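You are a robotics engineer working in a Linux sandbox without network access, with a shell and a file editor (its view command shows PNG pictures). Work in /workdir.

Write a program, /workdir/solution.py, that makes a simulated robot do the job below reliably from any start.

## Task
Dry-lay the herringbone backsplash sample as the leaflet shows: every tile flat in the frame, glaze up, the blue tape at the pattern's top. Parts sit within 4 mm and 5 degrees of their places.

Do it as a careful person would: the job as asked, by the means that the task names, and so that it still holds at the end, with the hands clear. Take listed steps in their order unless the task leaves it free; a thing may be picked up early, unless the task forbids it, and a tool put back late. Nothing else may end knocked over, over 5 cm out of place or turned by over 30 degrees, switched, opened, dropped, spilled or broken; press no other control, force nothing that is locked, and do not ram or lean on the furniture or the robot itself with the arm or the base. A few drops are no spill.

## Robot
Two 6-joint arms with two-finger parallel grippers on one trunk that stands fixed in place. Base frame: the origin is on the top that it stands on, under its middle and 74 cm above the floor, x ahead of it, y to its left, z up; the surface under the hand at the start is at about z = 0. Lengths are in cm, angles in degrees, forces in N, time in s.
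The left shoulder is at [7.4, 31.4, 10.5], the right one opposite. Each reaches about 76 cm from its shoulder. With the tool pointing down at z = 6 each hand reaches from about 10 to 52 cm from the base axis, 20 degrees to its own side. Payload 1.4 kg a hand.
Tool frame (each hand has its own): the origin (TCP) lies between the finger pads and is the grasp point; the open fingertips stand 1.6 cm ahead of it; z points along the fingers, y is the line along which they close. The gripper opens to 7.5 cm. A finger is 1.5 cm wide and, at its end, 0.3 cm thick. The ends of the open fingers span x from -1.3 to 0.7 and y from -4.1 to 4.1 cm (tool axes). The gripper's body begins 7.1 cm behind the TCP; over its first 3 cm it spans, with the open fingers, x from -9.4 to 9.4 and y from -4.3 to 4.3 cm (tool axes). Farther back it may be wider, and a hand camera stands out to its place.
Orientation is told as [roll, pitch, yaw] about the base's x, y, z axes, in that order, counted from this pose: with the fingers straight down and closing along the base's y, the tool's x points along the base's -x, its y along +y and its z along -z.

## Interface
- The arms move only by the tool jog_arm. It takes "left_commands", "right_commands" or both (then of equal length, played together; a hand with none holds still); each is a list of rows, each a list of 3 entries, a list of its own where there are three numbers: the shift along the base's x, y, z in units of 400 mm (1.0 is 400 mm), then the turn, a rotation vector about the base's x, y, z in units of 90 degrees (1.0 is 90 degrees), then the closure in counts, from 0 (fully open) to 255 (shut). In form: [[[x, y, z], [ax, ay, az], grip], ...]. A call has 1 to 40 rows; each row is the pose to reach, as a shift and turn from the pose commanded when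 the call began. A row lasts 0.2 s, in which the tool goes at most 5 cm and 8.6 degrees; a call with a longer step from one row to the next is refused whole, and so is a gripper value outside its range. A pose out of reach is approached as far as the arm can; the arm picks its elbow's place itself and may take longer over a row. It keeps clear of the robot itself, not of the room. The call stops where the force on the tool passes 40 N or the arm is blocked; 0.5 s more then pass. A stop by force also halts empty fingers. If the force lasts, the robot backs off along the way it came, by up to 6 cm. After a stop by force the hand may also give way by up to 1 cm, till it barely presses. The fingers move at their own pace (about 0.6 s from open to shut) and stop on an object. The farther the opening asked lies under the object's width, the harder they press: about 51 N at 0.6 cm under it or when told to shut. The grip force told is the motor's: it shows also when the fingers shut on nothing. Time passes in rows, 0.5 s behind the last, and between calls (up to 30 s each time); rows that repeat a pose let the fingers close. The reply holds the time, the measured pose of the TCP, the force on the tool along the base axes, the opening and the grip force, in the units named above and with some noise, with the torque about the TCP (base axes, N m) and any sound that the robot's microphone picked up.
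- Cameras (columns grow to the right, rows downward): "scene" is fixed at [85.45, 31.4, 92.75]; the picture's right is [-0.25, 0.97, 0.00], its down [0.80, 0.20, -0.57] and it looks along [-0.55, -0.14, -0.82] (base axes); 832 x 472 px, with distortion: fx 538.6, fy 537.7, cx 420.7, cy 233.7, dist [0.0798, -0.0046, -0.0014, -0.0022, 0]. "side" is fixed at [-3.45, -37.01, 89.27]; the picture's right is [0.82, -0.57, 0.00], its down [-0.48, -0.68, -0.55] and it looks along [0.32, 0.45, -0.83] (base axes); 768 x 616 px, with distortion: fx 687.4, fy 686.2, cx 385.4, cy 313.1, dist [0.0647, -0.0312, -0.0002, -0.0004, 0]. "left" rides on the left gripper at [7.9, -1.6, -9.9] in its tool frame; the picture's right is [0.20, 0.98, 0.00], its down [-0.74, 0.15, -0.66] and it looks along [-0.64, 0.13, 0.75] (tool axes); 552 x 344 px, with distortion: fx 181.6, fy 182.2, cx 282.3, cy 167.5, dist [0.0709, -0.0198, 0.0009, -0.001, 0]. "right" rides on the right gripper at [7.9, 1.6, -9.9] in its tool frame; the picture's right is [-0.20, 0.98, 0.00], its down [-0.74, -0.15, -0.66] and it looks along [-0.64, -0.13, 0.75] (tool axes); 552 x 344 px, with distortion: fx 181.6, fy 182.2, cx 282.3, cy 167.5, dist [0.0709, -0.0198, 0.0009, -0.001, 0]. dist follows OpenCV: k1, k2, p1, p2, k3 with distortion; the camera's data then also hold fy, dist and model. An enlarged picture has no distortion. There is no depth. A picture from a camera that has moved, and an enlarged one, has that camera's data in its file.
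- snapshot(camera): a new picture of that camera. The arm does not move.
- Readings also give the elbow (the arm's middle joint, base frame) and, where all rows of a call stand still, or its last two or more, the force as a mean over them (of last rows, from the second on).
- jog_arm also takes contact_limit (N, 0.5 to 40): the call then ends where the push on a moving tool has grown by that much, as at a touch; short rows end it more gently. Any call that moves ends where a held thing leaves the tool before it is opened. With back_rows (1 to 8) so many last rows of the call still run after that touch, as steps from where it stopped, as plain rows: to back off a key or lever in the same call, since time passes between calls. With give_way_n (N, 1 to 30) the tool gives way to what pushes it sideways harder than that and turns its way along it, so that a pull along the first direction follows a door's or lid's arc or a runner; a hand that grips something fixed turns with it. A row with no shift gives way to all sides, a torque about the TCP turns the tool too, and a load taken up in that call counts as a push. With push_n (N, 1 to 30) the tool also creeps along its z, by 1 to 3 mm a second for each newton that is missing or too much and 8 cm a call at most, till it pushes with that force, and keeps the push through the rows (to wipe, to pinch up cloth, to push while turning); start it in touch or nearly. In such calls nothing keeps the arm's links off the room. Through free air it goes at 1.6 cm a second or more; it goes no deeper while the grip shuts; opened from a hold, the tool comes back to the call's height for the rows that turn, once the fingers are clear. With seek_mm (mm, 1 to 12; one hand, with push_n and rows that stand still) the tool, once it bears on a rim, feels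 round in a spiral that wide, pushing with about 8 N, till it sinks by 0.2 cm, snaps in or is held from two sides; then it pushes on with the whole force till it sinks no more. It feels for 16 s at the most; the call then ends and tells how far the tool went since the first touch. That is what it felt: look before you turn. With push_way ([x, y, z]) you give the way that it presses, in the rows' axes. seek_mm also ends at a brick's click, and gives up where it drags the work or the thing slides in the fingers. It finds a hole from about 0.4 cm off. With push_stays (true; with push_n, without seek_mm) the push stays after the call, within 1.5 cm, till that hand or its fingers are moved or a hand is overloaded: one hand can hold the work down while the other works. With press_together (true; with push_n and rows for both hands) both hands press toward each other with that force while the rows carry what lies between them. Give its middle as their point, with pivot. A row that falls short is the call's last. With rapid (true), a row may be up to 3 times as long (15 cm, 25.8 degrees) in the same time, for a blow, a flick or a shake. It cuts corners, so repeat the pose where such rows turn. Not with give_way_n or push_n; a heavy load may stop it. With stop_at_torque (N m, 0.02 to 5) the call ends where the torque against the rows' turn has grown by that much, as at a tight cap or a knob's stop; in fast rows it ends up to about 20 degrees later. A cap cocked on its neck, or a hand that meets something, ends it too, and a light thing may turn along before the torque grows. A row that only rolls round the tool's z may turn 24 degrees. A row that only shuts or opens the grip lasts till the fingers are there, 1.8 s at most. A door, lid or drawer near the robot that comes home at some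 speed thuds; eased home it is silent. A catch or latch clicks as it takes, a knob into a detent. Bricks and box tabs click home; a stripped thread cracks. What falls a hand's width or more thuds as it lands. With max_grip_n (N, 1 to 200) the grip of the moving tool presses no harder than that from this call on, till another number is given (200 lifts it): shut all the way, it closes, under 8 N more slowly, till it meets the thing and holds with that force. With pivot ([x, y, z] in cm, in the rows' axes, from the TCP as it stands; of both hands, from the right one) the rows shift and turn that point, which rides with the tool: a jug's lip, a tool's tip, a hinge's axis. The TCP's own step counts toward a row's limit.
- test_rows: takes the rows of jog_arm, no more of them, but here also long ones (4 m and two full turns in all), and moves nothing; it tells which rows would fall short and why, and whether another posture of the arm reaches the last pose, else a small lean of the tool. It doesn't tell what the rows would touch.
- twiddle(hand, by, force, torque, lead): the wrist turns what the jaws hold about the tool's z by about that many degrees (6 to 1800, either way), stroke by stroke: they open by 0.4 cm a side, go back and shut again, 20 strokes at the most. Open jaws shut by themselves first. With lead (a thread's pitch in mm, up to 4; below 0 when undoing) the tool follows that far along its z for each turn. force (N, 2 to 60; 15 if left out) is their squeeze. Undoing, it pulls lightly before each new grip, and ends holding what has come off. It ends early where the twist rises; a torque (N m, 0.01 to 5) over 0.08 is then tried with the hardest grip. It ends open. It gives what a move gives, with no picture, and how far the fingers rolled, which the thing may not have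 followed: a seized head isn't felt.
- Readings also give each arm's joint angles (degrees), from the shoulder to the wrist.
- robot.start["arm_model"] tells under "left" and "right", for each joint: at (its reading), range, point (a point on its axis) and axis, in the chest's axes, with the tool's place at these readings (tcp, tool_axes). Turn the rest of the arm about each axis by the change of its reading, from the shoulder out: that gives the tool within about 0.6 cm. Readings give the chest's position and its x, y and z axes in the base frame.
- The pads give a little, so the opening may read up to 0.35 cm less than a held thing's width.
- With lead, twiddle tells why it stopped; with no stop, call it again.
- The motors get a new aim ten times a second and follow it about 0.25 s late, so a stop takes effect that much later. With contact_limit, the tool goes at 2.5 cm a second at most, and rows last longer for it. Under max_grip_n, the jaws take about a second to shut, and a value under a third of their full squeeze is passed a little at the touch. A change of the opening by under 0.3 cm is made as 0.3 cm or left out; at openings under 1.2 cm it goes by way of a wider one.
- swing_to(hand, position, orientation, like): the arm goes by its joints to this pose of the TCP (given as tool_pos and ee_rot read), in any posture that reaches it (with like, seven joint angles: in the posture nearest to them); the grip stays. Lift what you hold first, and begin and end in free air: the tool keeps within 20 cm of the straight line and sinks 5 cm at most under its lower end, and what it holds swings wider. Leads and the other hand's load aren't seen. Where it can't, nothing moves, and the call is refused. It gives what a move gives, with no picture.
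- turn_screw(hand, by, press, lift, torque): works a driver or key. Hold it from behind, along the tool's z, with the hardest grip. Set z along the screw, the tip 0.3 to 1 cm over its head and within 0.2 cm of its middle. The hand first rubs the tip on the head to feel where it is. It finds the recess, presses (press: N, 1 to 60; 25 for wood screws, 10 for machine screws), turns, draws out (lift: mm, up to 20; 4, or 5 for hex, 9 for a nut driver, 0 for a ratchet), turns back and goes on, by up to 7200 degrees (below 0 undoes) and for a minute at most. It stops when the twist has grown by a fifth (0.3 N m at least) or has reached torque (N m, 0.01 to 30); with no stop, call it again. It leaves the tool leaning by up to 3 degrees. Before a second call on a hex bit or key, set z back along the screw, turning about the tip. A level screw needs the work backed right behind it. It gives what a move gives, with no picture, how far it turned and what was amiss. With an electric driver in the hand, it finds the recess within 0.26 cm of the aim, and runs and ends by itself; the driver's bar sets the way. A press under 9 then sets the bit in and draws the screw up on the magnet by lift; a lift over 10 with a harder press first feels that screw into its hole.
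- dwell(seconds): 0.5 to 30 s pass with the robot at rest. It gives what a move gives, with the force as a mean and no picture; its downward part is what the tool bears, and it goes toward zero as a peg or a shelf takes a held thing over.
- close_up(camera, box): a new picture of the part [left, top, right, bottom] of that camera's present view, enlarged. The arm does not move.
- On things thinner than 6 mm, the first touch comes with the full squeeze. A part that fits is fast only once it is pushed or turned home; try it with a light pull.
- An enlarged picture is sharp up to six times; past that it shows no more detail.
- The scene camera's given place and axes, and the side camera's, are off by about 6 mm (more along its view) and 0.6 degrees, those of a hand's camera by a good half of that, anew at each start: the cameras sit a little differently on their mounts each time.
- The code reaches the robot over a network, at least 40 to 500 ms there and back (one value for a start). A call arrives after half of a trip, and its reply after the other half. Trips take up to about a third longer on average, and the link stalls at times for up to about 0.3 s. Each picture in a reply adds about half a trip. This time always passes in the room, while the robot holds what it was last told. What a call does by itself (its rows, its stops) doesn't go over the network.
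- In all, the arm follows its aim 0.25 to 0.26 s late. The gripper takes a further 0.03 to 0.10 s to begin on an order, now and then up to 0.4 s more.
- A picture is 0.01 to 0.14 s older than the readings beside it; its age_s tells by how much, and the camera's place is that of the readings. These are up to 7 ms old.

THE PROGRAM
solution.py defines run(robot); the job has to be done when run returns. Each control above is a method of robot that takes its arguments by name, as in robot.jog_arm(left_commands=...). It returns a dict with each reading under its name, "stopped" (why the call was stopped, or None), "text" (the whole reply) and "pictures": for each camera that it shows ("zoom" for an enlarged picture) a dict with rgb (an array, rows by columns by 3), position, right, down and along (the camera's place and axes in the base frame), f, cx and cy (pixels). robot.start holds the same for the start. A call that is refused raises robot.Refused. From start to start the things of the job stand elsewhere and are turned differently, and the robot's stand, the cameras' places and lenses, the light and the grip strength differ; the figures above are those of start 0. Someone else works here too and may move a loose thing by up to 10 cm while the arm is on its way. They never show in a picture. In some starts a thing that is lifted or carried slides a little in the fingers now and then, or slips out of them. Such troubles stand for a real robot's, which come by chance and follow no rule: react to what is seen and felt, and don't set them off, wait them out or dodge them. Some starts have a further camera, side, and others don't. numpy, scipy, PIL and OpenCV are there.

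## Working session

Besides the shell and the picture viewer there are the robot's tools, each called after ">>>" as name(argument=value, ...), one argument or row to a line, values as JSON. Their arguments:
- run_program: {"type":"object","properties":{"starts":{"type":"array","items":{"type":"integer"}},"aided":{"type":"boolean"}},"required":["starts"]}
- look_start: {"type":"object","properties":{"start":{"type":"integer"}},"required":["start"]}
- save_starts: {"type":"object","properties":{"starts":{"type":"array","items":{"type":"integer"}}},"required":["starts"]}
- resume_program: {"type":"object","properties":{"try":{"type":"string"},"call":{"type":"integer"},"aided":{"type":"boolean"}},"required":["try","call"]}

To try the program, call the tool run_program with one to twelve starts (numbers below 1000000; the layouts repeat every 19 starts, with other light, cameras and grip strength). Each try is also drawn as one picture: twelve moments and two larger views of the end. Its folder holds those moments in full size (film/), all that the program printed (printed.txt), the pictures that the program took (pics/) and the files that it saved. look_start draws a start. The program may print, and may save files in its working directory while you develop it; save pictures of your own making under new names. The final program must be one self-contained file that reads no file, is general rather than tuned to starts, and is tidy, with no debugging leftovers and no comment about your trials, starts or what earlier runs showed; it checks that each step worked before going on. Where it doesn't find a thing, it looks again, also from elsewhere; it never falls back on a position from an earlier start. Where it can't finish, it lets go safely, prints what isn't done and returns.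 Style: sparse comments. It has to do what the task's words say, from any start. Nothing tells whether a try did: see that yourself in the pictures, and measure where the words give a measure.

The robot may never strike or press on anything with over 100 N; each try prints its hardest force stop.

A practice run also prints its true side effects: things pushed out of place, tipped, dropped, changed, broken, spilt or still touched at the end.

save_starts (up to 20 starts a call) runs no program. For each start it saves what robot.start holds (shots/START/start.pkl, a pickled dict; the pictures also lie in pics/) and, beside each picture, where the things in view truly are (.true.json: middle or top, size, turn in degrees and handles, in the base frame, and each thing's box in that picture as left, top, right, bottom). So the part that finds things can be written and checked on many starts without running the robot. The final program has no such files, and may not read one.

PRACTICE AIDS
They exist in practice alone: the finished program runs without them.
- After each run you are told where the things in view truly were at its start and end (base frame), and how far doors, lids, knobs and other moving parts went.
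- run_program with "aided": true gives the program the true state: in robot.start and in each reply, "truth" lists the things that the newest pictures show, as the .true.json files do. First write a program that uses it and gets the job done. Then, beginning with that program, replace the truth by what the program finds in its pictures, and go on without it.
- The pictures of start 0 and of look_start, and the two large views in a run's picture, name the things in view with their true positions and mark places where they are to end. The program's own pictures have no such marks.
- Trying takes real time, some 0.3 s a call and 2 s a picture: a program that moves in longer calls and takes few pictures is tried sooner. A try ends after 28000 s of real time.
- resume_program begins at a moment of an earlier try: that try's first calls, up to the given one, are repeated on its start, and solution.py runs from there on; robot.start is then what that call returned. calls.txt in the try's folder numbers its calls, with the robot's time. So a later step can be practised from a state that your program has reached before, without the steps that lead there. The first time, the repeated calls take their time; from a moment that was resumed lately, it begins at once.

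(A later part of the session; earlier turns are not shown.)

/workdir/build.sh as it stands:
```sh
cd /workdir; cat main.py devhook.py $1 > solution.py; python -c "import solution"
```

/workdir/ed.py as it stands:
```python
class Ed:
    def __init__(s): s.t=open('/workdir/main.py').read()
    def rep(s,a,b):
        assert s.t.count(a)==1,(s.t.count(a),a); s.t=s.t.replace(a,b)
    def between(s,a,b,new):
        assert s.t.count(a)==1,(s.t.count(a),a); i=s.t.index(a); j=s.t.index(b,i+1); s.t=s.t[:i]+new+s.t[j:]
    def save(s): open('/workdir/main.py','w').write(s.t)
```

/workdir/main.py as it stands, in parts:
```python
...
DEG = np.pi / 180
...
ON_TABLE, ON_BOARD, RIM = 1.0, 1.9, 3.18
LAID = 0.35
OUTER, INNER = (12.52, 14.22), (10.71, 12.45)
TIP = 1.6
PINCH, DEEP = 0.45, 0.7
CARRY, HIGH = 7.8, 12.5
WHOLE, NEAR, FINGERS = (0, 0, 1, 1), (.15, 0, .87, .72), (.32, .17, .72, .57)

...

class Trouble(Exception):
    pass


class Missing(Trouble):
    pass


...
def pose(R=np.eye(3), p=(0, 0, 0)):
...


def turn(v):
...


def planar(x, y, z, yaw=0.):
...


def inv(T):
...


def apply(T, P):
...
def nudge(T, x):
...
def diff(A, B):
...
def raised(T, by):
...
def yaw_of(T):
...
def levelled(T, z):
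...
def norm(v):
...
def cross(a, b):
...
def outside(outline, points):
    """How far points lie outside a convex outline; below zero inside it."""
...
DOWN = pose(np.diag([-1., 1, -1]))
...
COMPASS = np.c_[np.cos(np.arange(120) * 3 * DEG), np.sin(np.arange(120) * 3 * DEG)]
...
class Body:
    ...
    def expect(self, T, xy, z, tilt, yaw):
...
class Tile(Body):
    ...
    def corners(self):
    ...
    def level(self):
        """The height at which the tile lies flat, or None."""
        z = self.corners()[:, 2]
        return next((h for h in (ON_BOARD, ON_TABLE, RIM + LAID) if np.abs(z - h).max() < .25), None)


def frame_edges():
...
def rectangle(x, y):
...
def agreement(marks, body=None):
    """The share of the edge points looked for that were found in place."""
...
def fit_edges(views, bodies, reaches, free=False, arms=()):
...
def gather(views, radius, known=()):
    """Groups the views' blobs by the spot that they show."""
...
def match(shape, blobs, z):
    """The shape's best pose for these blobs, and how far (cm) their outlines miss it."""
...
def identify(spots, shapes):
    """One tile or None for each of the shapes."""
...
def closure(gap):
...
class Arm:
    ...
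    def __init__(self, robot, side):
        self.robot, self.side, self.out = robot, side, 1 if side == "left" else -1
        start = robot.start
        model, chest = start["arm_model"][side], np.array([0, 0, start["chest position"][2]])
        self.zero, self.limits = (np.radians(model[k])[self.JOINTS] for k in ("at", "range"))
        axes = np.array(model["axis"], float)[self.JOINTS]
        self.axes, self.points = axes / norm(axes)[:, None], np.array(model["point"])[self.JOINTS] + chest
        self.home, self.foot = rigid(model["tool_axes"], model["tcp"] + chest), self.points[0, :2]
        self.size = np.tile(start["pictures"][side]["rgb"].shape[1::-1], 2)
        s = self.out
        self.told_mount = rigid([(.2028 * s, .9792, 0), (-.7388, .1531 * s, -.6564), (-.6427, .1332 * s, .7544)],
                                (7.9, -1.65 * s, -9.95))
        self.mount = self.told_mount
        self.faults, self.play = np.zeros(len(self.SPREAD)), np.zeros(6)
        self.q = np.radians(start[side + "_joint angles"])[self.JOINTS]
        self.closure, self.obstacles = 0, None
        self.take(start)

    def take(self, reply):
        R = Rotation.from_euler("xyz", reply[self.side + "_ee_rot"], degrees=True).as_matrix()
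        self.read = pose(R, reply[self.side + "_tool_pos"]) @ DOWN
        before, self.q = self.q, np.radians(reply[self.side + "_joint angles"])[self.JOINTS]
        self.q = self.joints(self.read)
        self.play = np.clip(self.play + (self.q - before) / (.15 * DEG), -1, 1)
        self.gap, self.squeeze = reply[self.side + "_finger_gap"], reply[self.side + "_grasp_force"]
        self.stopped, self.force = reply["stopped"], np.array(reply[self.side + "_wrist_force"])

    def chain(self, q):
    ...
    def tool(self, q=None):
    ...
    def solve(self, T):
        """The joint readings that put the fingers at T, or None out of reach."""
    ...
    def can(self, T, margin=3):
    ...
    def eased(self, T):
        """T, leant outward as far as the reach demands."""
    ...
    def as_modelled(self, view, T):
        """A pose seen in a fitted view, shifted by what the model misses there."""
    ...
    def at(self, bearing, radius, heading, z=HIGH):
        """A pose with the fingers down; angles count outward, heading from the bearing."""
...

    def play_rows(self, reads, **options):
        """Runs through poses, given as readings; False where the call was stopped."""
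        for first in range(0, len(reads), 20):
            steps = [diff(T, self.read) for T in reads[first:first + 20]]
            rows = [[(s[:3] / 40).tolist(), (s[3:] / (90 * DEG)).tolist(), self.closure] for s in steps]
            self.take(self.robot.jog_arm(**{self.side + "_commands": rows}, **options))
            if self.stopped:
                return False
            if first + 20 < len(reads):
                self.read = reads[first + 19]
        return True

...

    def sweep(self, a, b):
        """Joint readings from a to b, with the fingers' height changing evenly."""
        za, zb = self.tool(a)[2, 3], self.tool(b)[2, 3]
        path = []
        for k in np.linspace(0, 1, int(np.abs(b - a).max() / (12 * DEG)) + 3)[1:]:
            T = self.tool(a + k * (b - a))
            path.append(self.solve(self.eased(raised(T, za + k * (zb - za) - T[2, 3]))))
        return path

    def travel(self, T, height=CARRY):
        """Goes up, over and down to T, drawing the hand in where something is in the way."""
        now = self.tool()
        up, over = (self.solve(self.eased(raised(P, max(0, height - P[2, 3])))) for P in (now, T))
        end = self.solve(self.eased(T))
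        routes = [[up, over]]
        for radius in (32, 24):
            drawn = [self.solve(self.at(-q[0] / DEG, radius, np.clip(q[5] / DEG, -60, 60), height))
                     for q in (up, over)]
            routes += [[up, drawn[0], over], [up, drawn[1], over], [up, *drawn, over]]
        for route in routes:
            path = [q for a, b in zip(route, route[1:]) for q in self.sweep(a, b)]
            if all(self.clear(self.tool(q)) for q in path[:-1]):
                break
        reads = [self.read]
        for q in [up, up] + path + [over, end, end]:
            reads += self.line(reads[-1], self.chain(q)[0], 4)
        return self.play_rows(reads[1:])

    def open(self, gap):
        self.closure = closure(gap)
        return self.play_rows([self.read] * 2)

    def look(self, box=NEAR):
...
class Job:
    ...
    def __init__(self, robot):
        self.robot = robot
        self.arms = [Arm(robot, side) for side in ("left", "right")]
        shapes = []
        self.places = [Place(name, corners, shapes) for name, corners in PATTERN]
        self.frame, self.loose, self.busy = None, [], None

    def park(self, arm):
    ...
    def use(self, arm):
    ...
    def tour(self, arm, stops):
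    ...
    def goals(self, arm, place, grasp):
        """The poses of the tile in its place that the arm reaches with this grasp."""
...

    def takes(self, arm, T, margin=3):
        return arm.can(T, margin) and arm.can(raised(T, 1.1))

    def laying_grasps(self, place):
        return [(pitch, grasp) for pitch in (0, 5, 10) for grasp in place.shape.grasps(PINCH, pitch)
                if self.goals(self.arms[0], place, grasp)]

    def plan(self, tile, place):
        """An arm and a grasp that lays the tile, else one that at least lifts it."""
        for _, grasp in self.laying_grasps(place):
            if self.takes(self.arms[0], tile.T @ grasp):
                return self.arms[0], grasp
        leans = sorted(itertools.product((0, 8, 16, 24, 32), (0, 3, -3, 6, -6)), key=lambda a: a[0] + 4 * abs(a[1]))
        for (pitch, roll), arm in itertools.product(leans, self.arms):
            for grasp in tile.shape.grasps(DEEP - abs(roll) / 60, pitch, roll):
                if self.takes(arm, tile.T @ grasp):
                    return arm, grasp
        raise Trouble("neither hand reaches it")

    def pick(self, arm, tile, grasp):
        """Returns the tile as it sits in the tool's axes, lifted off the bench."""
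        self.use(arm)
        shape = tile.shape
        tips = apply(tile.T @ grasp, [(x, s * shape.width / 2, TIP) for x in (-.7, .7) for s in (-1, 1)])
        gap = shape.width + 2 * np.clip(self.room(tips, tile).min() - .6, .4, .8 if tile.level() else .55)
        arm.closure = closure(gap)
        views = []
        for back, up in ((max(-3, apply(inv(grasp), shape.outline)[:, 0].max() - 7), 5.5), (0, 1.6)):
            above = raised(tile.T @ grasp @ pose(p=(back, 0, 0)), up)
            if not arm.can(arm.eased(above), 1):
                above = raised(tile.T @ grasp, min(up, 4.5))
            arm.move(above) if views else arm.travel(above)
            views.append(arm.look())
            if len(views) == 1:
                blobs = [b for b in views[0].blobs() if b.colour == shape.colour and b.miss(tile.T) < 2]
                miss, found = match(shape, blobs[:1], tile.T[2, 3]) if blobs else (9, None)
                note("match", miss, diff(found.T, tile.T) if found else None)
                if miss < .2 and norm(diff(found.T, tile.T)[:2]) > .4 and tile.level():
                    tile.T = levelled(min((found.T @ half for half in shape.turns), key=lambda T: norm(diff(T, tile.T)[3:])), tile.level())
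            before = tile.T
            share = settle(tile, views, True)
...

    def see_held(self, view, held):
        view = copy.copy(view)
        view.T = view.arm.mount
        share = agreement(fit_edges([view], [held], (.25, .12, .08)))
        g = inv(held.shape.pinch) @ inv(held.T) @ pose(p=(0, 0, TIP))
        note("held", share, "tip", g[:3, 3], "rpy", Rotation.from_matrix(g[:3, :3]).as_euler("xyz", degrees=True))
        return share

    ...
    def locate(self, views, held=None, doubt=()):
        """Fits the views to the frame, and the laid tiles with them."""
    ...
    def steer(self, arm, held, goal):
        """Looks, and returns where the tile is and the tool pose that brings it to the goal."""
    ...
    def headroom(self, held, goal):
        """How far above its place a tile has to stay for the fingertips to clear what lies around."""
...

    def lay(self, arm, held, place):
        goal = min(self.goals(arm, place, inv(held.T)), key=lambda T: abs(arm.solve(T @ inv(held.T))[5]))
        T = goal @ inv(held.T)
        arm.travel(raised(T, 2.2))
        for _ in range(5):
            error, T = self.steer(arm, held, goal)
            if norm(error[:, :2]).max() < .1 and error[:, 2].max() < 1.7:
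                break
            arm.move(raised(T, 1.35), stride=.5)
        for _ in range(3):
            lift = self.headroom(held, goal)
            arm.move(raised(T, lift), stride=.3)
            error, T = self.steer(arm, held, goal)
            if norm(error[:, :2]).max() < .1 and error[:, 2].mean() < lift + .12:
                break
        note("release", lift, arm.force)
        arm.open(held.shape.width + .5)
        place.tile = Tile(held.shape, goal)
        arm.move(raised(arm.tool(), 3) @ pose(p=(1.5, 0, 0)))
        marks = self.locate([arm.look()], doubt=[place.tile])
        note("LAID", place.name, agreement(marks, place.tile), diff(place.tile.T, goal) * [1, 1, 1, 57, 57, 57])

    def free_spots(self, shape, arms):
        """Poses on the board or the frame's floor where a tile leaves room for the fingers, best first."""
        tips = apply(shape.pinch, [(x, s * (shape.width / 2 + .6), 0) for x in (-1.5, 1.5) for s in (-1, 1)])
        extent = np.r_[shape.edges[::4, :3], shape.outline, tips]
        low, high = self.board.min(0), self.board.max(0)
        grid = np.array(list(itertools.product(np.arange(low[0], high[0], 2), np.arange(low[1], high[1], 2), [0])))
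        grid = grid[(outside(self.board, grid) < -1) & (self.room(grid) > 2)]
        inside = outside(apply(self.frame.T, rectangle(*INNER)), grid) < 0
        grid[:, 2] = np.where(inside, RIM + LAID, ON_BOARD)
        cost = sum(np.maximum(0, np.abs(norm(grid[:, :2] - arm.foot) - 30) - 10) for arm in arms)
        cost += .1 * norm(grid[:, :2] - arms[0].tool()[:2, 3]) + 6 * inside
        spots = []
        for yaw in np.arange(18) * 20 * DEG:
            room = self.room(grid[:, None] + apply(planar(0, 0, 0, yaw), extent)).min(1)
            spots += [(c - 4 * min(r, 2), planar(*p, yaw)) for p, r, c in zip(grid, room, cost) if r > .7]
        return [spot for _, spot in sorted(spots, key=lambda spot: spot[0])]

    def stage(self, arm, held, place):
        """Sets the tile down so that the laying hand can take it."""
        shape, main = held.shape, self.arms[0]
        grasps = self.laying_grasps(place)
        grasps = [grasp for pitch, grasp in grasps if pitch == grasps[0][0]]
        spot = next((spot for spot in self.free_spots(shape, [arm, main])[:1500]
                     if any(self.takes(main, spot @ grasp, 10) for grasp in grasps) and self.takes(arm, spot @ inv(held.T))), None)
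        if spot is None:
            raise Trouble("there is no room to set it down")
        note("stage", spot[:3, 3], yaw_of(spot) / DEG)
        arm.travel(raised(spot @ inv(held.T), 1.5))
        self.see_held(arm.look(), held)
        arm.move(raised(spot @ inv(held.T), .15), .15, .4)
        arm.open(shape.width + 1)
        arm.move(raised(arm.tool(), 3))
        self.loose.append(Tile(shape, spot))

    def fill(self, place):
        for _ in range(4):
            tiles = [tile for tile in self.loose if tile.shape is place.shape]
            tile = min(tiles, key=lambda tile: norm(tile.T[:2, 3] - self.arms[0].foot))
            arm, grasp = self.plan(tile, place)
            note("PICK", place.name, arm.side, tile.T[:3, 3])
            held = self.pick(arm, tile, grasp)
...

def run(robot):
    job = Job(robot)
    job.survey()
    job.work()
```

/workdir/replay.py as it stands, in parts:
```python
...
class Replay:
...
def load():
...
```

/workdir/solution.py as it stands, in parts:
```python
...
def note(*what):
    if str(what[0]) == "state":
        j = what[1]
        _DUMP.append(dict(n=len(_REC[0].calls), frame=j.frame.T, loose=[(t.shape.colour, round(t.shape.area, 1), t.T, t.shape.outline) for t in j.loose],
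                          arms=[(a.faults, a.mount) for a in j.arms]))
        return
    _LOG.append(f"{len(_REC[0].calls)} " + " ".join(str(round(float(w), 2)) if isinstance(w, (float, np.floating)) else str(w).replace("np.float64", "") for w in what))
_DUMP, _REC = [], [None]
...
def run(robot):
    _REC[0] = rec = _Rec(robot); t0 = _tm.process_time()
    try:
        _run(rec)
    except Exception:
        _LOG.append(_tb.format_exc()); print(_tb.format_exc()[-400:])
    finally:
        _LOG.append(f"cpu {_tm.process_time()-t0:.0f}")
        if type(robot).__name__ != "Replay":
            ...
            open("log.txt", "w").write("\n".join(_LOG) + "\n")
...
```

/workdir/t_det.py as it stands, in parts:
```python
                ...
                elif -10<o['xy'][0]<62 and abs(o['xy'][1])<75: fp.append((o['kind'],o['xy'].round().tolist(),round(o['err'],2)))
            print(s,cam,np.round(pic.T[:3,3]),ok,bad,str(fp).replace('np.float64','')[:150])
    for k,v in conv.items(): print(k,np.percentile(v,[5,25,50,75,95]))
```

```bash
cd /workdir && python - <<'EOF'
import pickle,numpy as np
r=pickle.load(open('runs/012_start10/rec.pkl','rb'))
for i,(n,k,o) in enumerate(r['calls']):
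    if 76<i<96 and n=='jog_arm':
        s='left' if 'left_commands' in k else 'right'
        print(i+1,s,np.round(np.array(k[s+'_commands'][-1][0])*40,2),o[s+'_tool_pos'],o[s+'_ee_rot'],o[s+'_wrist_force'],o[s+'_finger_gap'],o['stopped'],[x for x in o if not x.startswith(('left_','right_','chest','time','text','pic','stopped'))])
print(r['calls'][94][2]['text'])
EOF
grep fingers runs/012_start*/log.txt; python - <<'EOF'
import cv2,glob
F=sorted(glob.glob('/workdir/runs/012_start10/film/*')); print(F)
EOF
```

```text
78 right [0.02 0.   2.49] [36.17, -20.13, 5.26] [-4.1, 1.9, -72.1] [0.6, 0.3, -1.8] 4.72 None ["right joints allow a turn about the tool's z of"]
79 right [-21.32   8.15  -0.78] [14.8, -12.07, 4.69] [-3.1, 2.8, -14.6] [-0.2, -0.2, 0.8] 4.72 None ["right joints allow a turn about the tool's z of"]
81 right [ 0.06  0.09 -1.56] [14.87, -11.94, 3.23] [-3.3, 3.3, -14.7] [-1.2, 0.4, 7.6] 4.72 None ["right joints allow a turn about the tool's z of"]
82 right [0. 0. 0.] [14.85, -11.95, 3.08] [-3.1, 3.2, -14.6] [0.4, 0.1, 1.0] 5.82 None ["right joints allow a turn about the tool's z of"]
83 right [0.02 0.01 2.99] [14.92, -11.88, 6.01] [-2.9, 3.1, -14.6] [0.5, -0.1, -2.9] 5.82 None ["right joints allow a turn about the tool's z of"]
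84 right [  7.21 -25.    11.02] [22.17, -36.94, 16.87] [0.9, -2.1, -24.3] [-0.3, 0.5, -1.3] 5.82 None ["right joints allow a turn about the tool's z of"]
85 left [  0.29 -46.3   -7.2 ] [22.52, -8.27, 10.13] [-3.1, -1.5, -10.5] [-0.2, -0.5, 0.1] 5.68 None ["left joints allow a turn about the tool's z of"]
86 left [-6.26 -4.53 -0.74] [16.23, -12.87, 9.34] [-3.3, -1.2, -14.6] [-1.4, 4.1, -1.5] 5.68 None ["left joints allow a turn about the tool's z of"]
88 left [-2.74  0.83 -3.91] [13.54, -11.98, 5.32] [-0.7, 1.6, -13.9] [1.1, -5.7, 0.4] 5.68 None ["left joints allow a turn about the tool's z of"]
90 left [-0.23 -0.08 -0.42] [13.26, -12.07, 4.85] [-1.4, 1.3, -14.0] [-1.3, 3.2, -0.8] 5.68 None ["left joints allow a turn about the tool's z of"]
91 left [ 0.04 -0.   -1.05] [13.44, -12.19, 3.99] [-1.7, 1.2, -13.9] [-0.4, 1.1, 0.7] 5.68 None ["left joints allow a turn about the tool's z of"]
92 left [-0.14  0.12 -0.19] [13.23, -12.01, 3.58] [-1.6, 1.0, -14.0] [1.0, -4.0, -0.1] 5.68 None ["left joints allow a turn about the tool's z of"]
93 left [ 0.07 -0.06  0.22] [13.31, -12.03, 3.76] [-1.7, 0.9, -13.9] [-0.6, -0.5, -0.8] 5.68 None ["left joints allow a turn about the tool's z of"]
94 left [-0.01 -0.04  0.04] [13.29, -12.19, 3.93] [-1.9, 0.9, -14.3] [-1.2, 3.8, -0.4] 5.68 None ["left joints allow a turn about the tool's z of"]
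95 left [0. 0. 0.] [13.22, -12.38, 4.06] [-2.5, 1.2, -14.1] [0.0, 1.5, 1.3] 0.0 None ["left joints allow a turn about the tool's z of"]
time: 165.7
left_tool_pos: [13.22, -12.38, 4.06]
left_ee_rot: [-2.5, 1.2, -14.1]
left_wrist_force: [0.0, 1.5, 1.3]
left_mean force: [-0.48, 2.04, 0.78]
left_moment: [-0.04, 0.02, 0.01]
left_finger_gap: 0.0
left_grasp_force: 39.8
left_joint angles: [74.3, 40.7, 0.0, 68.9, 68.9, 87.7, 60.3]
left_elbow: [11.18, 11.5, 30.5]
right_tool_pos: [22.19, -36.94, 16.89]
right_ee_rot: [0.9, -2.1, -24.3]
right_wrist_force: [-0.4, 0.7, -0.1]
right_mean force: [-0.24, 0.09, -0.39]
right_moment: [-0.04, -0.04, -0.03]
right_finger_gap: 5.82
right_grasp_force: 0.1
right_joint angles: [-24.0, -12.3, 0.0, 105.2, 85.0, 89.1, 0.3]
right_elbow: [2.7, -28.52, 36.29]
left joints allow a turn about the tool's z of: [180.0, -50.0]
chest position: [0.01, -0.0, 10.49]
chest axes: [[1.0, 0.0, 0.0], [0.0, 1.0, 0.0], [0.0, 0.0, 1.0]]
runs/012_start10/log.txt:6 fingers left [ 0.32 -0.12 -0.25  0.   -0.   -0.  ] 0.91
runs/012_start10/log.txt:31 fingers right [-0.01 -0.27 -0.33 -0.   -0.   -0.  ] 0.96
runs/012_start10/log.txt:    raise Trouble("the fingers missed it")
runs/012_start10/log.txt:<run_path>.Trouble: the fingers missed it
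runs/012_start8/log.txt:6 fingers left [ 0.62  0.3  -0.42  0.   -0.   -0.  ] 0.99
runs/012_start8/log.txt:31 fingers right [ 0.37 -0.32  0.06  0.    0.   -0.  ] 0.96
['/workdir/runs/012_start10/film/00_0s.png', '/workdir/runs/012_start10/film/01_12s.png', '/workdir/runs/012_start10/film/02_28s.png', '/workdir/runs/012_start10/film/03_43s.png', '/workdir/runs/012_start10/film/04_56s.png', '/workdir/runs/012_start10/film/05_71s.png', '/workdir/runs/012_start10/film/06_92s.png', '/workdir/runs/012_start10/film/07_106s.png', '/workdir/runs/012_start10/film/08_122s.png', '/workdir/runs/012_start10/film/09_136s.png', '/workdir/runs/012_start10/film/10_155s.png', '/workdir/runs/012_start10/film/11_166s.png']
```

```bash
cd /workdir && git init -q 2>/dev/null; git add main.py devhook.py >/dev/null; git commit -qm a; cat > t_free.py <<'EOF'
import sys,numpy as np,pickle
import replay
m=replay.load(); out=[]
old=m.settle
def settle(tile,views,free=False):
    if free:
        Ts=[v.T for v in views]; t=m.Tile(tile.shape,tile.T); t.expect(t.T,1,.5,10,10)
        m.fit_edges(views,[t],(.4,.2,.1),True)
        for v,T in zip(views,Ts): v.T=T
        if len(views)==2:
            h=1.9 if t.T[2,3]<2.7 else 3.53
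            d=m.apply(m.inv(views[1].T),t.T[:3,3]); c=views[1].T[:3,3]-t.T[:3,3]; c[2]=0; c/=m.norm(c)
            print(tile.shape.colour,round(tile.shape.area),'dz %.2f'%(t.T[2,3]-h),'tilt to cam %.1f side %.1f'%(t.T[:3,2]@c*57,t.T[:3,2]@np.cross(c,[0,0,1])*57))
            out.append((t.shape.colour,t.shape.outline,t.T,h,[(v.rgb,v.T,v.f,v.centre,v.hand) for v in views]))
    return old(tile,views,free)
m.settle=settle
for d in sys.argv[1:]:
    try: m.run(replay.Replay(d))
    except replay.End: pass
pickle.dump(out,open('viz/free.pkl','wb'))
EOF
python t_free.py runs/012_start8 runs/012_start10
```

```text
teal 22 dz 0.07 tilt to cam -2.3 side 0.8
teal 22 dz 0.06 tilt to cam -1.1 side -0.9
teal 13 dz -0.04 tilt to cam 0.2 side -0.9
white 11 dz -0.08 tilt to cam -1.3 side 0.7
teal 23 dz 0.17 tilt to cam 0.3 side -0.5
teal 23 dz 0.20 tilt to cam 0.1 side -0.6
teal 47 dz 0.12 tilt to cam -1.1 side -0.2
white 59 dz 0.10 tilt to cam -0.3 side -0.4
teal 23 dz 0.10 tilt to cam 0.7 side -0.8
teal 23 dz 0.18 tilt to cam 0.1 side -0.3
teal 47 dz 0.05 tilt to cam -0.6 side -0.3
white 71 dz -0.01 tilt to cam 0.1 side -0.0
white 35 dz 0.09 tilt to cam -0.4 side -1.0
teal 46 dz 0.11 tilt to cam -1.2 side -0.3
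white 71 dz -0.04 tilt to cam 0.1 side 0.1
white 71 dz 0.03 tilt to cam -0.1 side -0.2
white 71 dz 0.03 tilt to cam -0.1 side -0.1
teal 11 dz 0.05 tilt to cam -0.6 side -0.1
teal 13 dz 0.06 tilt to cam 0.2 side 0.4
teal 13 dz 0.08 tilt to cam -0.1 side 0.5
teal 22 dz 0.04 tilt to cam -1.2 side 0.5
teal 22 dz 0.16 tilt to cam -1.3 side -2.3
ir/main.py", line 1103, in run
  File "/workdir/main.py", line 1073, in run
    job.work()
    ~~~~~~~~^^
  File "/workdir/main.py", line 1067, in work
    self.fill(place)
    ~~~~~~~~~^^^^^^^
  File "/workdir/main.py", line 1060, in fill
    held = self.pick(arm, tile, grasp)
  File "/workdir/main.py", line 930, in pick
    raise Trouble("the fingers missed it")
m.Trouble: the fingers missed it
bash: git: command not found
bash: git: command not found
```

```bash
cd /workdir && mkdir -p old && cp main.py old/main_012.py && python - <<'EOF'
from ed import Ed
e=Ed()
e.rep('''class Trouble(Exception):
    pass


class Missing(Trouble):
    pass
''','''class Trouble(Exception):
    pass
''')
e.rep('''        z = self.corners()[:, 2]
        return next((h for h in (ON_BOARD, ON_TABLE, RIM + LAID) if np.abs(z - h).max() < .25), None)
''','''        z = self.corners()[:, 2]
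        levels = (ON_BOARD, ON_TABLE, RIM + LAID)
        return next((h for h in levels if np.ptp(z) < .6 and abs(self.T[2, 3] - h) < .33), None)
''')
e.rep('''        self.closure, self.obstacles = 0, None
        self.take(start)
''','''        self.closure, self.obstacles, self.held = 0, None, None
        self.take(start)
        self.aim = self.read
''')
e.rep('''        self.stopped, self.force = reply["stopped"], np.array(reply[self.side + "_wrist_force"])
''','''        self.force = np.array(reply[self.side + "_wrist_force"])
''')
e.between("    def play_rows(self","    def sweep(self",'''    def reading(self, T):
        return self.chain(self.solve(self.eased(T)))[0]

    def play_rows(self, reads, **options):
        """Runs through poses that are given as readings."""
        while reads:
            reads = self.line(self.aim, reads[0], 4) + reads[1:]
            batch, reads = reads[:20], reads[20:]
            rows = [[(d[:3] / 40).tolist(), (d[3:] / (90 * DEG)).tolist(), self.closure]
                    for d in (diff(T, self.aim) for T in batch)]
            reply = self.robot.jog_arm(**{self.side + "_commands": rows}, **options)
            self.take(reply)
            short = reply["stopped"] or options or any("out of reach" in key for key in reply)
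            self.aim = self.read if short or norm(diff(self.read, batch[-1])[:3]) > .8 else batch[-1]
            if reply["stopped"]:
                raise Trouble(reply["stopped"])
            if self.held and self.gap < self.held.shape.width - .6:
                raise Trouble("the tile slipped out")

    def line(self, start, end, stride):
        d = diff(end, start)
        n = int(max(norm(d[:3]) / stride, norm(d[3:]) / (7.5 * DEG))) + 1
        return [nudge(start, d * (i + 1) / n) for i in range(n)]

    def move(self, T, stride=2., **options):
        """Goes straight to T and returns how far (cm) it came to rest above it."""
        goal = self.reading(T)
        self.play_rows(self.line(self.aim, goal, stride) + [goal], **options)
        return diff(self.read, goal)[2]

    def rise(self, by):
        self.move(raised(self.tool(), by), 1)

    def hover(self, T, within):
        """Comes to T with a run-up, as the joints stick in short moves."""
        goal = self.reading(T)
        start = self.chain(self.solve(self.eased(raised(T, .5))) + np.radians([.6, 0, 0, 0, 1.1, 1.1]))[0]
        for _ in range(4):
            self.play_rows(self.line(self.aim, start, 2) + [start] + self.line(start, goal, .35) + [goal])
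            miss = diff(self.read, goal)
            self.aim = nudge(self.aim, .4 * miss)
            if norm(miss[:3] * [1, 1, .6]) + 4 * norm(miss[3:]) < within:
                break

''')
e.rep('''        reads = [self.read]
        for q in [up, up] + path + [over, end, end]:
            reads += self.line(reads[-1], self.chain(q)[0], 4)
        return self.play_rows(reads[1:])

    def open(self, gap):
        self.closure = closure(gap)
        return self.play_rows([self.read] * 2)
''','''        reads = [self.aim]
        for q in [up, up] + path + [over, end, end]:
            reads += self.line(reads[-1], self.chain(q)[0], 4)
        self.play_rows(reads[1:])

    def open(self, gap):
        self.closure, self.held = closure(gap), None
        self.play_rows([self.aim] * 2)
''')
e.rep('''        self.frame, self.loose, self.busy = None, [], None
''','''        self.frame, self.loose, self.busy, self.lost = None, [], None, {}
''')
e.between("    def takes(self","    def see_held(self",'''    def takes(self, arm, T, margin=3):
        return arm.can(T, margin) and arm.can(raised(T, 1.1))

    def laying_grasps(self, place):
        return [(pitch, grasp) for pitch in (0, 5, 10) for grasp in place.shape.grasps(PINCH, pitch)
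                if self.goals(self.arms[0], place, grasp)]

    def finger_room(self, tile, grasp):
        tips = apply(tile.T @ grasp, [(x, s * tile.shape.width / 2, TIP) for x in (-.7, .7) for s in (-1, 1)])
        return self.room(tips, tile).min() if tips[:, 2].min() > .25 else 0

    def plan(self, tile, place):
        """An arm and a grasp that lays the tile, else one that at least lifts it, else None."""
        options = [(self.arms[0], grasp) for _, grasp in self.laying_grasps(place)]
        leans = sorted(itertools.product((0, 8, 16, 24, 32), (0, 3, -3, 6, -6)), key=lambda a: a[0] + 4 * abs(a[1]))
        options += [(arm, grasp) for (pitch, roll), arm in itertools.product(leans, self.arms)
                    for grasp in tile.shape.grasps(DEEP - abs(roll) / 60, pitch, roll)]
        return next(((arm, grasp) for arm, grasp in options
                     if self.finger_room(tile, grasp) > .75 and self.takes(arm, tile.T @ grasp)), None)

    def lose(self, shape, where):
        self.lost[shape] = where[:2]

    def rescan(self, views):
        """Looks for the tiles that are not accounted for."""
        known = self.loose + self.laid()
        wanted = [place.shape for place in self.places]
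        for tile in known:
            wanted.remove(tile.shape)
        spots = [spot for spot in gather(views, 2) if not any(
            tile.shape.colour == spot.colour and spot.blobs[0].miss(tile.T) < 1.5 for tile in known)]
        found = [tile for tile in identify(spots, wanted) if tile]
        note("rescan", len(wanted), len(spots), [(t.shape.colour, round(t.shape.area), t.T[:3, 3]) for t in found])
        self.loose += found

    def vantages(self, arm, point):
        way = point - arm.foot
        bearing = np.clip(np.arctan2(way[1], way[0]) / DEG * arm.out, -100, 110)
        stops = [(bearing + side, np.clip(norm(way) + reach, 19, 40), heading)
                 for side, reach, heading in ((0, 4, 0), (10, 0, 50), (-10, 0, -50), (0, -6, 0), (0, 8, 90), (0, 8, -90))]
        return [stop for stop in stops if arm.can(arm.eased(arm.at(*stop)), 1)]

    def find(self, shape):
        """A loose tile of this shape; looks around where it was last seen, then everywhere."""
        rounds = [(arm, self.INBOARD) for arm in self.arms] + [(self.arms[0], self.OUTBOARD)]
        if shape in self.lost:
            point = self.lost[shape]
            arm = min(self.arms, key=lambda arm: norm(arm.foot - point))
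            rounds.insert(0, (arm, self.vantages(arm, point)))
        for arm, stops in [(None, None)] + rounds:
            if arm:
                self.use(arm)
                arm.open(1)
                self.rescan(self.tour(arm, stops))
            tiles = [tile for tile in self.loose if tile.shape is shape]
            if tiles:
                return min(tiles, key=lambda tile: norm(tile.T[:2, 3] - self.arms[0].foot))
        return None

    def recognise(self, tile, view):
        """Finds the tile anew in a near view; it may turn out to be one that looks like it."""
        blobs = [b for b in view.blobs() if b.colour == tile.shape.colour and b.miss(tile.T) < 2]
        fits = []
        for other in self.loose if blobs else ():
            if other is tile or other.shape is not tile.shape and other.shape.colour == tile.shape.colour \\
                    and .8 < other.shape.area / tile.shape.area < 1.25:
                miss, found = match(other.shape, blobs[:1], tile.T[2, 3])
                if miss < .25:
                    share = settle(found, [view])
                    fits.append((share + .15 * bool(found.level()) + .08 * (other is tile), other, found))
        note("recognise", [(round(s, 2), round(f.shape.area), f.T[2, 3].round(2)) for s, _, f in fits])
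        if fits:
            score, other, found = max(fits, key=lambda fit: fit[0])
            if other is not tile and score > 1:
                self.loose = [t for t in self.loose if t not in (tile, other)]
                self.loose += [found, Tile(tile.shape, other.T @ other.shape.pinch @ inv(tile.shape.pinch))]
                raise Trouble("it is another tile")
            if other is tile and score > .9:
                T = min((found.T @ half for half in tile.shape.turns), key=lambda T: norm(diff(T, tile.T)[3:]))
                if np.abs(apply(T, tile.shape.outline) - tile.corners())[:, :2].max() > .45:
                    tile.T = T

    def approach(self, arm, tile, grasp):
        """Comes down on a tile by sight; returns the true pose as the arm's model would have it."""
        self.use(arm)
        views = []
        for back, up in ((max(-3, apply(inv(grasp), tile.shape.outline)[:, 0].max() - 7), 5.5), (0, 1.8)):
            above = raised(tile.T @ grasp @ pose(p=(back, 0, 0)), up)
            if not arm.can(arm.eased(above), 1):
                above = raised(tile.T @ grasp, min(up, 4.5))
            arm.move(above) if views else arm.travel(above)
            views.append(arm.look())
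            before = tile.T
            if len(views) == 1 and tile in self.loose:
                self.recognise(tile, views[0])
            share = settle(tile, views, True)
            note("settle", share, tile.level(), tile.T[:3, 3], diff(tile.T, before) * [1, 1, 1, 57, 57, 57])
            if share < .7:
                self.forget(tile)
                raise Trouble("it is no longer there")
            if not arm.can(tile.T @ grasp, 1):
                raise Trouble("it lies otherwise than it did")
        return arm.as_modelled(views[-1], tile.T)

    def forget(self, tile):
        self.lose(tile.shape, tile.T[:, 3])
        self.loose = [other for other in self.loose if other is not tile]
        for place in self.places:
            if place.tile is tile:
                place.tile = None

    def pick(self, arm, tile, grasp):
        shape = tile.shape
        spare = np.clip(self.finger_room(tile, grasp) / 2 - .15, .22, .8 if tile.level() else .55)
        arm.closure = closure(shape.width + 2 * spare)
        T = self.approach(arm, tile, grasp) @ grasp
        arm.hover(raised(T, 1), .1)
        short = arm.move(T, .3)
        if short > .2:
            raise Trouble("the fingers met something")
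        arm.open(0)
        note("grip", arm.side, arm.gap, shape.width, arm.squeeze, "short", short)
        if not shape.width - .45 < arm.gap < shape.width + .3:
            raise Trouble("the fingers missed it")
        self.forget(tile)
        arm.held = held = Tile(shape, inv(grasp))
        held.anchor, held.slack = held.T, np.array([.5, .05, .2, .6 * DEG, 3 * DEG, .6 * DEG])
        self.see_held(arm.look(), held)
        arm.rise(2.5)

    def drag(self, tile, point, way):
        """Slides a tile by pressing the shut fingers on a point of its glaze."""
        spot = apply(tile.T, point)
        for arm, lean, heading in itertools.product(sorted(self.arms, key=lambda arm: norm(arm.foot - spot[:2])),
                                                    (6, 14, 22, 30, 38), (0, 35, -35, 70, -70)):
            out = spot[:2] - arm.foot
            T = planar(*spot, np.arctan2(out[1], out[0]) + heading * DEG) @ DOWN
            T = T @ pose(turn([0, -lean * DEG, 0])) @ pose(p=(-.62, 0, -TIP))
            if self.takes(arm, T, 6) and arm.can(nudge(T, np.r_[way, -.7, 0, 0, 0])):
                break
        else:
            raise Trouble("neither hand reaches it")
        self.use(arm)
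        arm.open(0)
        grasp = inv(tile.T) @ T
        T = self.approach(arm, tile, grasp) @ grasp
        arm.hover(raised(T, .15), .1)
        start, end = arm.aim, arm.reading(nudge(T, np.r_[way, .15, 0, 0, 0]))
        arm.play_rows([start] * 5 + arm.line(start, end, max(.1, norm(way) / 11)) + [end] * 2,
                      push_n=PRESS, push_way=[0, 0, -1])
        note("dragged", lean, heading, arm.force, diff(arm.read, end))
        arm.rise(3)
        tile.T = levelled(nudge(tile.T, np.r_[way, 0, 0, 0, 0]), tile.level() or ON_BOARD)

    def draw_out(self, tile):
        """Drags a tile that the fingers can't take up its slope, toward the arm and into the open."""
        inset = tile.shape.edges[:, :3] + .55 * tile.shape.edges[:, 3:6]
        inset = inset[outside(tile.shape.outline, inset) < -.5]
        point = np.zeros(3) if tile.level() else inset[apply(tile.T, inset)[:, 2].argmax()]
        home = min((arm.foot for arm in self.arms), key=lambda foot: norm(foot - tile.T[:2, 3]))
        rim = apply(tile.T, tile.shape.edges[::3, :3])[:, :2]

        def worth(way):
            path = self.room(rim + np.linspace(.25, 1, 4)[:, None, None] * way, tile).min(1)
            return 3 * min(path.min(), .3) + min(path[-1], 1.5) - 1.5 * tile.T[:2, 2] @ way \\
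                - .2 * abs(norm(tile.T[:2, 3] + way - home) - 32) - .1 * max(0, outside(self.board, tile.T[:2, 3] + way))

        way = max((reach * way for reach in (3, 5.5) for way in COMPASS[::5]), key=worth)
        note("draw", tile.T[:3, 3], tile.T[:3, 2], apply(tile.T, point), way, tile.corners())
        self.drag(tile, point, way)
        arm = self.busy
        self.forget(tile)
        arm.travel(arm.at(*self.vantages(arm, tile.T[:2, 3])[0], 9.5))
        self.rescan([arm.look(WHOLE)])

''')
e.rep("PINCH, DEEP = 0.45, 0.7\n","PINCH, DEEP = 0.45, 0.7\nPRESS = 4\n")
e.between("    def lay(self","    def free_spots",'''    def lay(self, arm, place):
        held = arm.held
        goal = min(self.goals(arm, place, inv(held.T)), key=lambda T: abs(arm.solve(T @ inv(held.T))[5]))
        arm.travel(raised(goal @ inv(held.T), 2.2))
        error, T = self.steer(arm, held, goal)
        for attempt in range(8):
            arm.hover(raised(T, 1.35), .08)
            error, T = self.steer(arm, held, goal)
            if norm(error[:, :2]).max() > .08 + .015 * attempt:
                continue
            lift = self.headroom(held, goal)
            arm.move(raised(T, lift), .3)
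            error, T = self.steer(arm, held, goal)
            if norm(error[:, :2]).max() < .12 + .015 * attempt and error[:, 2].max() < lift + .25:
                break
            arm.move(raised(T, 1.5), .5)
        else:
            raise Trouble("it doesn't go in")
        note("release", attempt, lift, arm.force)
        arm.open(held.shape.width + .5)
        place.tile = Tile(held.shape, goal)
        arm.move(raised(arm.tool(), 3) @ pose(p=(1.5, 0, 0)))
        marks = self.locate([arm.look()], doubt=[place.tile])
        note("LAID", place.name, agreement(marks, place.tile), diff(place.tile.T, goal) * [1, 1, 1, 57, 57, 57])

''')
e.between("    def free_spots(self","def run(robot)",'''    def free_spots(self, shape, arms):
        """Poses on the board or the frame's floor where a tile leaves room for the fingers, best first."""
        tips = apply(shape.pinch, [(x, s * (shape.width / 2 + 1), 0) for x in (-1.5, 1.5) for s in (-1, 1)])
        extent = np.r_[shape.edges[::4, :3], shape.outline, tips]
        low, high = self.board.min(0), self.board.max(0)
        grid = np.array(list(itertools.product(np.arange(low[0], high[0], 2), np.arange(low[1], high[1], 2), [0])))
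        grid = grid[(outside(self.board, grid) < -1) & (self.room(grid) > 2)]
        inside = outside(apply(self.frame.T, rectangle(*INNER)), grid) < 0
        grid[:, 2] = np.where(inside, RIM + LAID, ON_BOARD)
        cost = sum(np.maximum(0, np.abs(norm(grid[:, :2] - arm.foot) - 30) - 10) for arm in arms)
        cost += .1 * norm(grid[:, :2] - arms[0].tool()[:2, 3])
        spots = []
        for yaw in np.arange(18) * 20 * DEG:
            room = self.room(grid[:, None] + apply(planar(0, 0, 0, yaw), extent)).min(1)
            spots += [(c - 4 * min(r, 2), planar(*p, yaw)) for p, r, c in zip(grid, room, cost) if r > .7]
        return [spot for _, spot in sorted(spots, key=lambda spot: spot[0])]

    def stage(self, arm, place):
        """Sets the held tile down, where it can be so that the laying hand can take it."""
        held, main = arm.held, self.arms[0]
        grasps = self.laying_grasps(place)
        grasps = [grasp for pitch, grasp in grasps if pitch == grasps[0][0]]
        spots = self.free_spots(held.shape, [arm, main])[:1500]
        handy = (spot for spot in spots if any(self.takes(main, spot @ grasp, 10) for grasp in grasps))
        spot = next((spot for spot in itertools.chain(handy, spots) if self.takes(arm, spot @ inv(held.T))), None)
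        if spot is None:
            raise Trouble("there is no room to set it down")
        note("stage", spot[:3, 3], yaw_of(spot) / DEG)
        arm.travel(raised(spot @ inv(held.T), 1.5))
        self.see_held(arm.look(), held)
        short = arm.move(raised(spot @ inv(held.T), .15), .4)
        arm.open(held.shape.width + 1)
        self.loose.append(Tile(held.shape, spot))
        note("staged", short)
        arm.rise(3)

    def recover(self, place):
        """Frees the hand after a step has gone wrong."""
        arm = self.busy
        if arm.held and arm.gap < arm.held.shape.width - .6:
            self.lose(arm.held.shape, arm.tool()[:, 3])
            arm.held = None
        if not arm.held and arm.gap > 1:
            arm.open(min(7.5, arm.gap + .4))
        arm.rise(max(.5, CARRY - arm.tool()[2, 3]))

    def advance(self, place):
        """One step toward filling a place; False where its tile can't be found."""
        arm = self.busy
        if not arm.held:
            tile = self.find(place.shape)
            if tile is None:
                return False
            plan = self.plan(tile, place)
            note("PICK", place.name, plan and plan[0].side, tile.T[:3, 3], tile.level())
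            self.pick(plan[0], tile, plan[1]) if plan else self.draw_out(tile)
        elif arm is self.arms[0] and .2 < -apply(inv(arm.held.T), (0, 0, TIP))[2] < .6 \\
                and self.goals(arm, place, inv(arm.held.T)):
            self.lay(arm, place)
        else:
            self.stage(arm, place)
        return True

    def fill(self, place):
        for _ in range(20):
            try:
                if place.tile or not self.advance(place):
                    return
            except Trouble as trouble:
                note("TROUBLE", trouble)
                self.recover(place)

    def work(self):
        for place in self.places:
            self.fill(place)
            if not place.tile:
                raise Trouble(place.name)


''')
e.save()
EOF
cat > devhook.py <<'EOF'


# ---- dev only
import pickle as _pk, time as _tm, traceback as _tb
_LOG = []
np.set_printoptions(precision=2, suppress=True, linewidth=200)
class _Rec:
    def __init__(s, robot):
        s.robot, s.start, s.Refused, s.calls, s.seen = robot, robot.start, robot.Refused, [], {}
    def __getattr__(s, name):
        def call(**kw):
            r = getattr(s.robot, name)(**kw)
            k = dict(r)
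            k["pictures"] = {c: {a: b for a, b in p.items() if a != "rgb"} for c, p in r.get("pictures", {}).items()}
            s.calls.append((name, kw, k))
            odd = [x for x in r if not x.startswith(("left_", "right_", "chest", "time", "text", "pic", "stopped", "truth", "left joints", "right joints"))]
            if odd and name == "jog_arm": note("KEYS", [(x[:60], r[x]) for x in odd])
            return r
        return call
def note(*what):
    if str(what[0]) == "state":
        j = what[1]
        _DUMP.append(dict(n=len(_REC[0].calls), frame=j.frame.T, loose=[(t.shape.colour, round(t.shape.area, 1), t.T, t.shape.outline) for t in j.loose],
                          laid=[p.tile and p.tile.T for p in j.places], arms=[(a.faults, a.mount) for a in j.arms]))
        return
    _LOG.append(f"{len(_REC[0].calls)} " + " ".join(str(round(float(w), 2)) if isinstance(w, (float, np.floating)) else str(w).replace("np.float64", "") for w in what))
_DUMP, _REC = [], [None]
_run = run
def run(robot):
    _REC[0] = rec = _Rec(robot); t0 = _tm.process_time()
    try:
        _run(rec)
    except Exception:
        _LOG.append(_tb.format_exc()); print(_tb.format_exc()[-150:])
    finally:
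        _LOG.append(f"cpu {_tm.process_time()-t0:.0f}")
        if type(robot).__name__ != "Replay":
            if robot.start.get("truth"):
                for c in robot.start["pictures"]:
                    if c in ("scene", "side"): rec.snapshot(camera=c)
            _pk.dump(dict(start={k: v for k, v in robot.start.items()}, calls=rec.calls, dump=_DUMP), open("rec.pkl", "wb"))
            open("log.txt", "w").write("\n".join(_LOG) + "\n")
EOF
cat > few.py <<'EOF'
def _work(self):
    for place in self.places[:3]: self.fill(place)
Job.work=_work
EOF
sh build.sh few.py
```

```text
(no output)
```

>>> run_program(
  starts=[0,2,5],
  aided=true,
)

```text
start 0: the program ran to its end; ended at 282 s after 170 calls; force stops 0; side effects: none; picture: runs/015_start0/film.png
truly, at the start (base frame, cm): tile sample frame middle [29.5, 19.5, 2.1], turned -90.0 degrees; white triangle tile middle [23.1, 60.5, 1.4], turned -31.0 degrees; teal triangle tile middle [48.9, 53.1, 0.9], turned -140.0 degrees; teal cut tile middle [35.3, -20.6, 1.4], turned 140.0 degrees; white cut tile middle [33.5, 42.7, 1.4], turned -90.0 degrees; teal cut tile middle [33.5, -2.4, 1.4], turned -90.0 degrees; teal cut tile middle [41.5, 0.1, 1.4], turned -90.0 degrees; white whole tile middle [25.5, 42.7, 1.4], turned -90.0 degrees; teal cut tile middle [15.3, 43.4, 1.4], turned 55.0 degrees; teal cut tile middle [46.4, -11.7, 1.4], turned -98.0 degrees; white whole tile middle [25.5, -3.7, 1.4], turned -90.0 degrees; teal cut tile middle [13.7, -2.0, 1.4], turned -149.0 degrees; white cut tile middle [41.5, 40.2, 1.4], turned -90.0 degrees; teal triangle tile middle [14.2, -16.3, 1.4], turned 153.0 degrees; teal triangle tile middle [37.1, 57.4, 1.4], turned 107.0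 degrees; tile parts board middle [29.5, 19.5, 0.5], turned -90.0 degrees
truly, at the end (base frame, cm): tile sample frame middle [29.5, 19.5, 2.1], turned -90.0 degrees; white triangle tile middle [41.8, 14.3, 3.0], turned 45.0 degrees; teal triangle tile middle [48.9, 53.1, 0.9], turned -140.0 degrees; teal cut tile middle [38.8, 10.3, 3.0], turned -45.0 degrees; white cut tile middle [33.5, 42.7, 1.4], turned -90.0 degrees; teal cut tile middle [33.5, -2.4, 1.4], turned -90.0 degrees; teal cut tile middle [41.5, 0.1, 1.4], turned -90.0 degrees; white whole tile middle [25.5, 42.7, 1.4], turned -90.0 degrees; teal cut tile middle [15.3, 43.4, 1.4], turned 55.0 degrees; teal cut tile middle [46.4, -11.7, 1.4], turned -98.0 degrees; white whole tile middle [25.5, -3.7, 1.4], turned -90.0 degrees; teal cut tile middle [13.7, -2.0, 1.4], turned -149.0 degrees; white cut tile middle [41.5, 40.2, 1.4], turned -90.0 degrees; teal triangle tile middle [40.6, 28.9, 3.0], turned -45.0 degrees; teal triangle tile middle [37.1, 57.4, 1.4], turned 107.0 degrees; tile parts board middle [29.5, 19.5, 0.5], turned -90.0 degrees

start 2: the program ran to its end; ended at 456 s after 377 calls; force stops 0; side effects: none; picture: runs/015_start2/film.png
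truly, at the start (base frame, cm): tile sample frame middle [29.5, 14.5, 2.1], turned -90.0 degrees; white triangle tile middle [18.4, 55.2, 1.4], turned -13.0 degrees; teal triangle tile middle [48.8, 51.9, 0.9], turned -120.0 degrees; teal cut tile middle [33.5, -19.7, 1.4], turned -90.0 degrees; white cut tile middle [33.5, 37.7, 1.4], turned -90.0 degrees; teal cut tile middle [33.5, -7.4, 1.4], turned -90.0 degrees; teal cut tile middle [41.5, -4.9, 1.4], turned -90.0 degrees; white whole tile middle [23.8, 40.9, 1.4], turned 119.0 degrees; teal cut tile middle [13.4, 42.1, 1.4], turned -81.0 degrees; teal cut tile middle [43.8, -17.1, 1.4], turned -90.0 degrees; white whole tile middle [25.5, -8.7, 1.4], turned -90.0 degrees; teal cut tile middle [15.1, -5.2, 1.4], turned 103.0 degrees; white cut tile middle [41.5, 35.2, 1.4], turned -90.0 degrees; teal triangle tile middle [-2.1, -14.6, 0.5], turned 171.0 degrees; teal triangle tile middle [30.6, 57.6, 1.4], turned -43.0 degrees; tile parts board middle [29.5, 14.5, 0.5], turned -90.0 degrees
truly, at the end (base frame, cm): tile sample frame middle [29.5, 14.5, 2.1], turned -90.0 degrees; white triangle tile middle [41.8, 9.1, 3.0], turned 45.0 degrees; teal triangle tile middle [48.8, 51.9, 0.9], turned -120.0 degrees; teal cut tile middle [38.8, 5.3, 3.0], turned -45.0 degrees; white cut tile middle [33.5, 37.7, 1.4], turned -90.0 degrees; teal cut tile middle [33.5, -7.4, 1.4], turned -90.0 degrees; teal cut tile middle [41.5, -4.9, 1.4], turned -90.0 degrees; white whole tile middle [23.8, 40.9, 1.4], turned 119.0 degrees; teal cut tile middle [13.4, 42.1, 1.4], turned -81.0 degrees; teal cut tile middle [43.8, -17.1, 1.4], turned -90.0 degrees; white whole tile middle [25.5, -8.7, 1.4], turned -90.0 degrees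; teal cut tile middle [15.1, -5.2, 1.4], turned 103.0 degrees; white cut tile middle [41.5, 35.2, 1.4], turned -90.0 degrees; teal triangle tile middle [-2.1, -14.6, 0.5], turned 171.0 degrees; teal triangle tile middle [30.6, 57.6, 1.4], turned -43.0 degrees; tile parts board middle [29.5, 14.5, 0.5], turned -90.0 degrees

start 5: the program ran to its end; ended at 331 s after 201 calls; force stops 0; side effects: none; picture: runs/015_start5/film.png
truly, at the start (base frame, cm): tile sample frame middle [34.5, 14.5, 2.1], turned -90.0 degrees; white triangle tile middle [21.6, 58.3, 1.5], turned -87.0 degrees; teal triangle tile middle [53.3, 51.0, 1.0], turned -112.0 degrees; teal cut tile middle [38.5, -19.7, 1.4], turned -90.0 degrees; white cut tile middle [38.5, 37.7, 1.4], turned -90.0 degrees; teal cut tile middle [38.5, -7.4, 1.4], turned -90.0 degrees; teal cut tile middle [46.5, -4.9, 1.4], turned -90.0 degrees; white whole tile middle [30.5, 37.7, 1.4], turned -90.0 degrees; teal cut tile middle [20.1, 35.9, 1.4], turned -124.0 degrees; teal cut tile middle [46.5, -15.3, 1.4], turned -90.0 degrees; white whole tile middle [30.5, -8.7, 1.4], turned -90.0 degrees; teal cut tile middle [15.3, -2.2, 1.1], turned -103.0 degrees; white cut tile middle [46.5, 35.2, 1.4], turned -90.0 degrees; teal triangle tile middle [23.7, -23.7, 1.4], turned 41.0 degrees; teal triangle tile middle [37.4, 59.4, 1.4], turned -130.0 degrees; tile parts board middle [34.5, 14.5, 0.5], turned -90.0 degrees
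truly, at the end (base frame, cm): tile sample frame middle [34.5, 14.5, 2.1], turned -90.0 degrees; white triangle tile middle [46.9, 9.0, 3.0], turned 45.0 degrees; teal triangle tile middle [53.8, 52.0, 0.5], turned -90.0 degrees; teal cut tile middle [43.8, 5.2, 3.0], turned -45.0 degrees; white cut tile middle [38.5, 37.7, 1.4], turned -90.0 degrees; teal cut tile middle [38.5, -7.4, 1.4], turned -90.0 degrees; teal cut tile middle [46.5, -4.9, 1.4], turned -90.0 degrees; white whole tile middle [30.5, 37.7, 1.4], turned -90.0 degrees; teal cut tile middle [20.1, 35.9, 1.4], turned -124.0 degrees; teal cut tile middle [46.5, -15.3, 1.4], turned -90.0 degrees; white whole tile middle [30.5, -8.7, 1.4], turned -90.0 degrees; teal cut tile middle [15.3, -2.2, 1.1], turned -103.0 degrees; white cut tile middle [46.5, 35.2, 1.4], turned -90.0 degrees; teal triangle tile middle [45.5, 23.7, 3.0], turned -45.0 degrees; teal triangle tile middle [37.4, 59.4, 1.4], turned -130.0 degrees; tile parts board middle [34.5, 14.5, 0.5], turned -90.0 degrees
```

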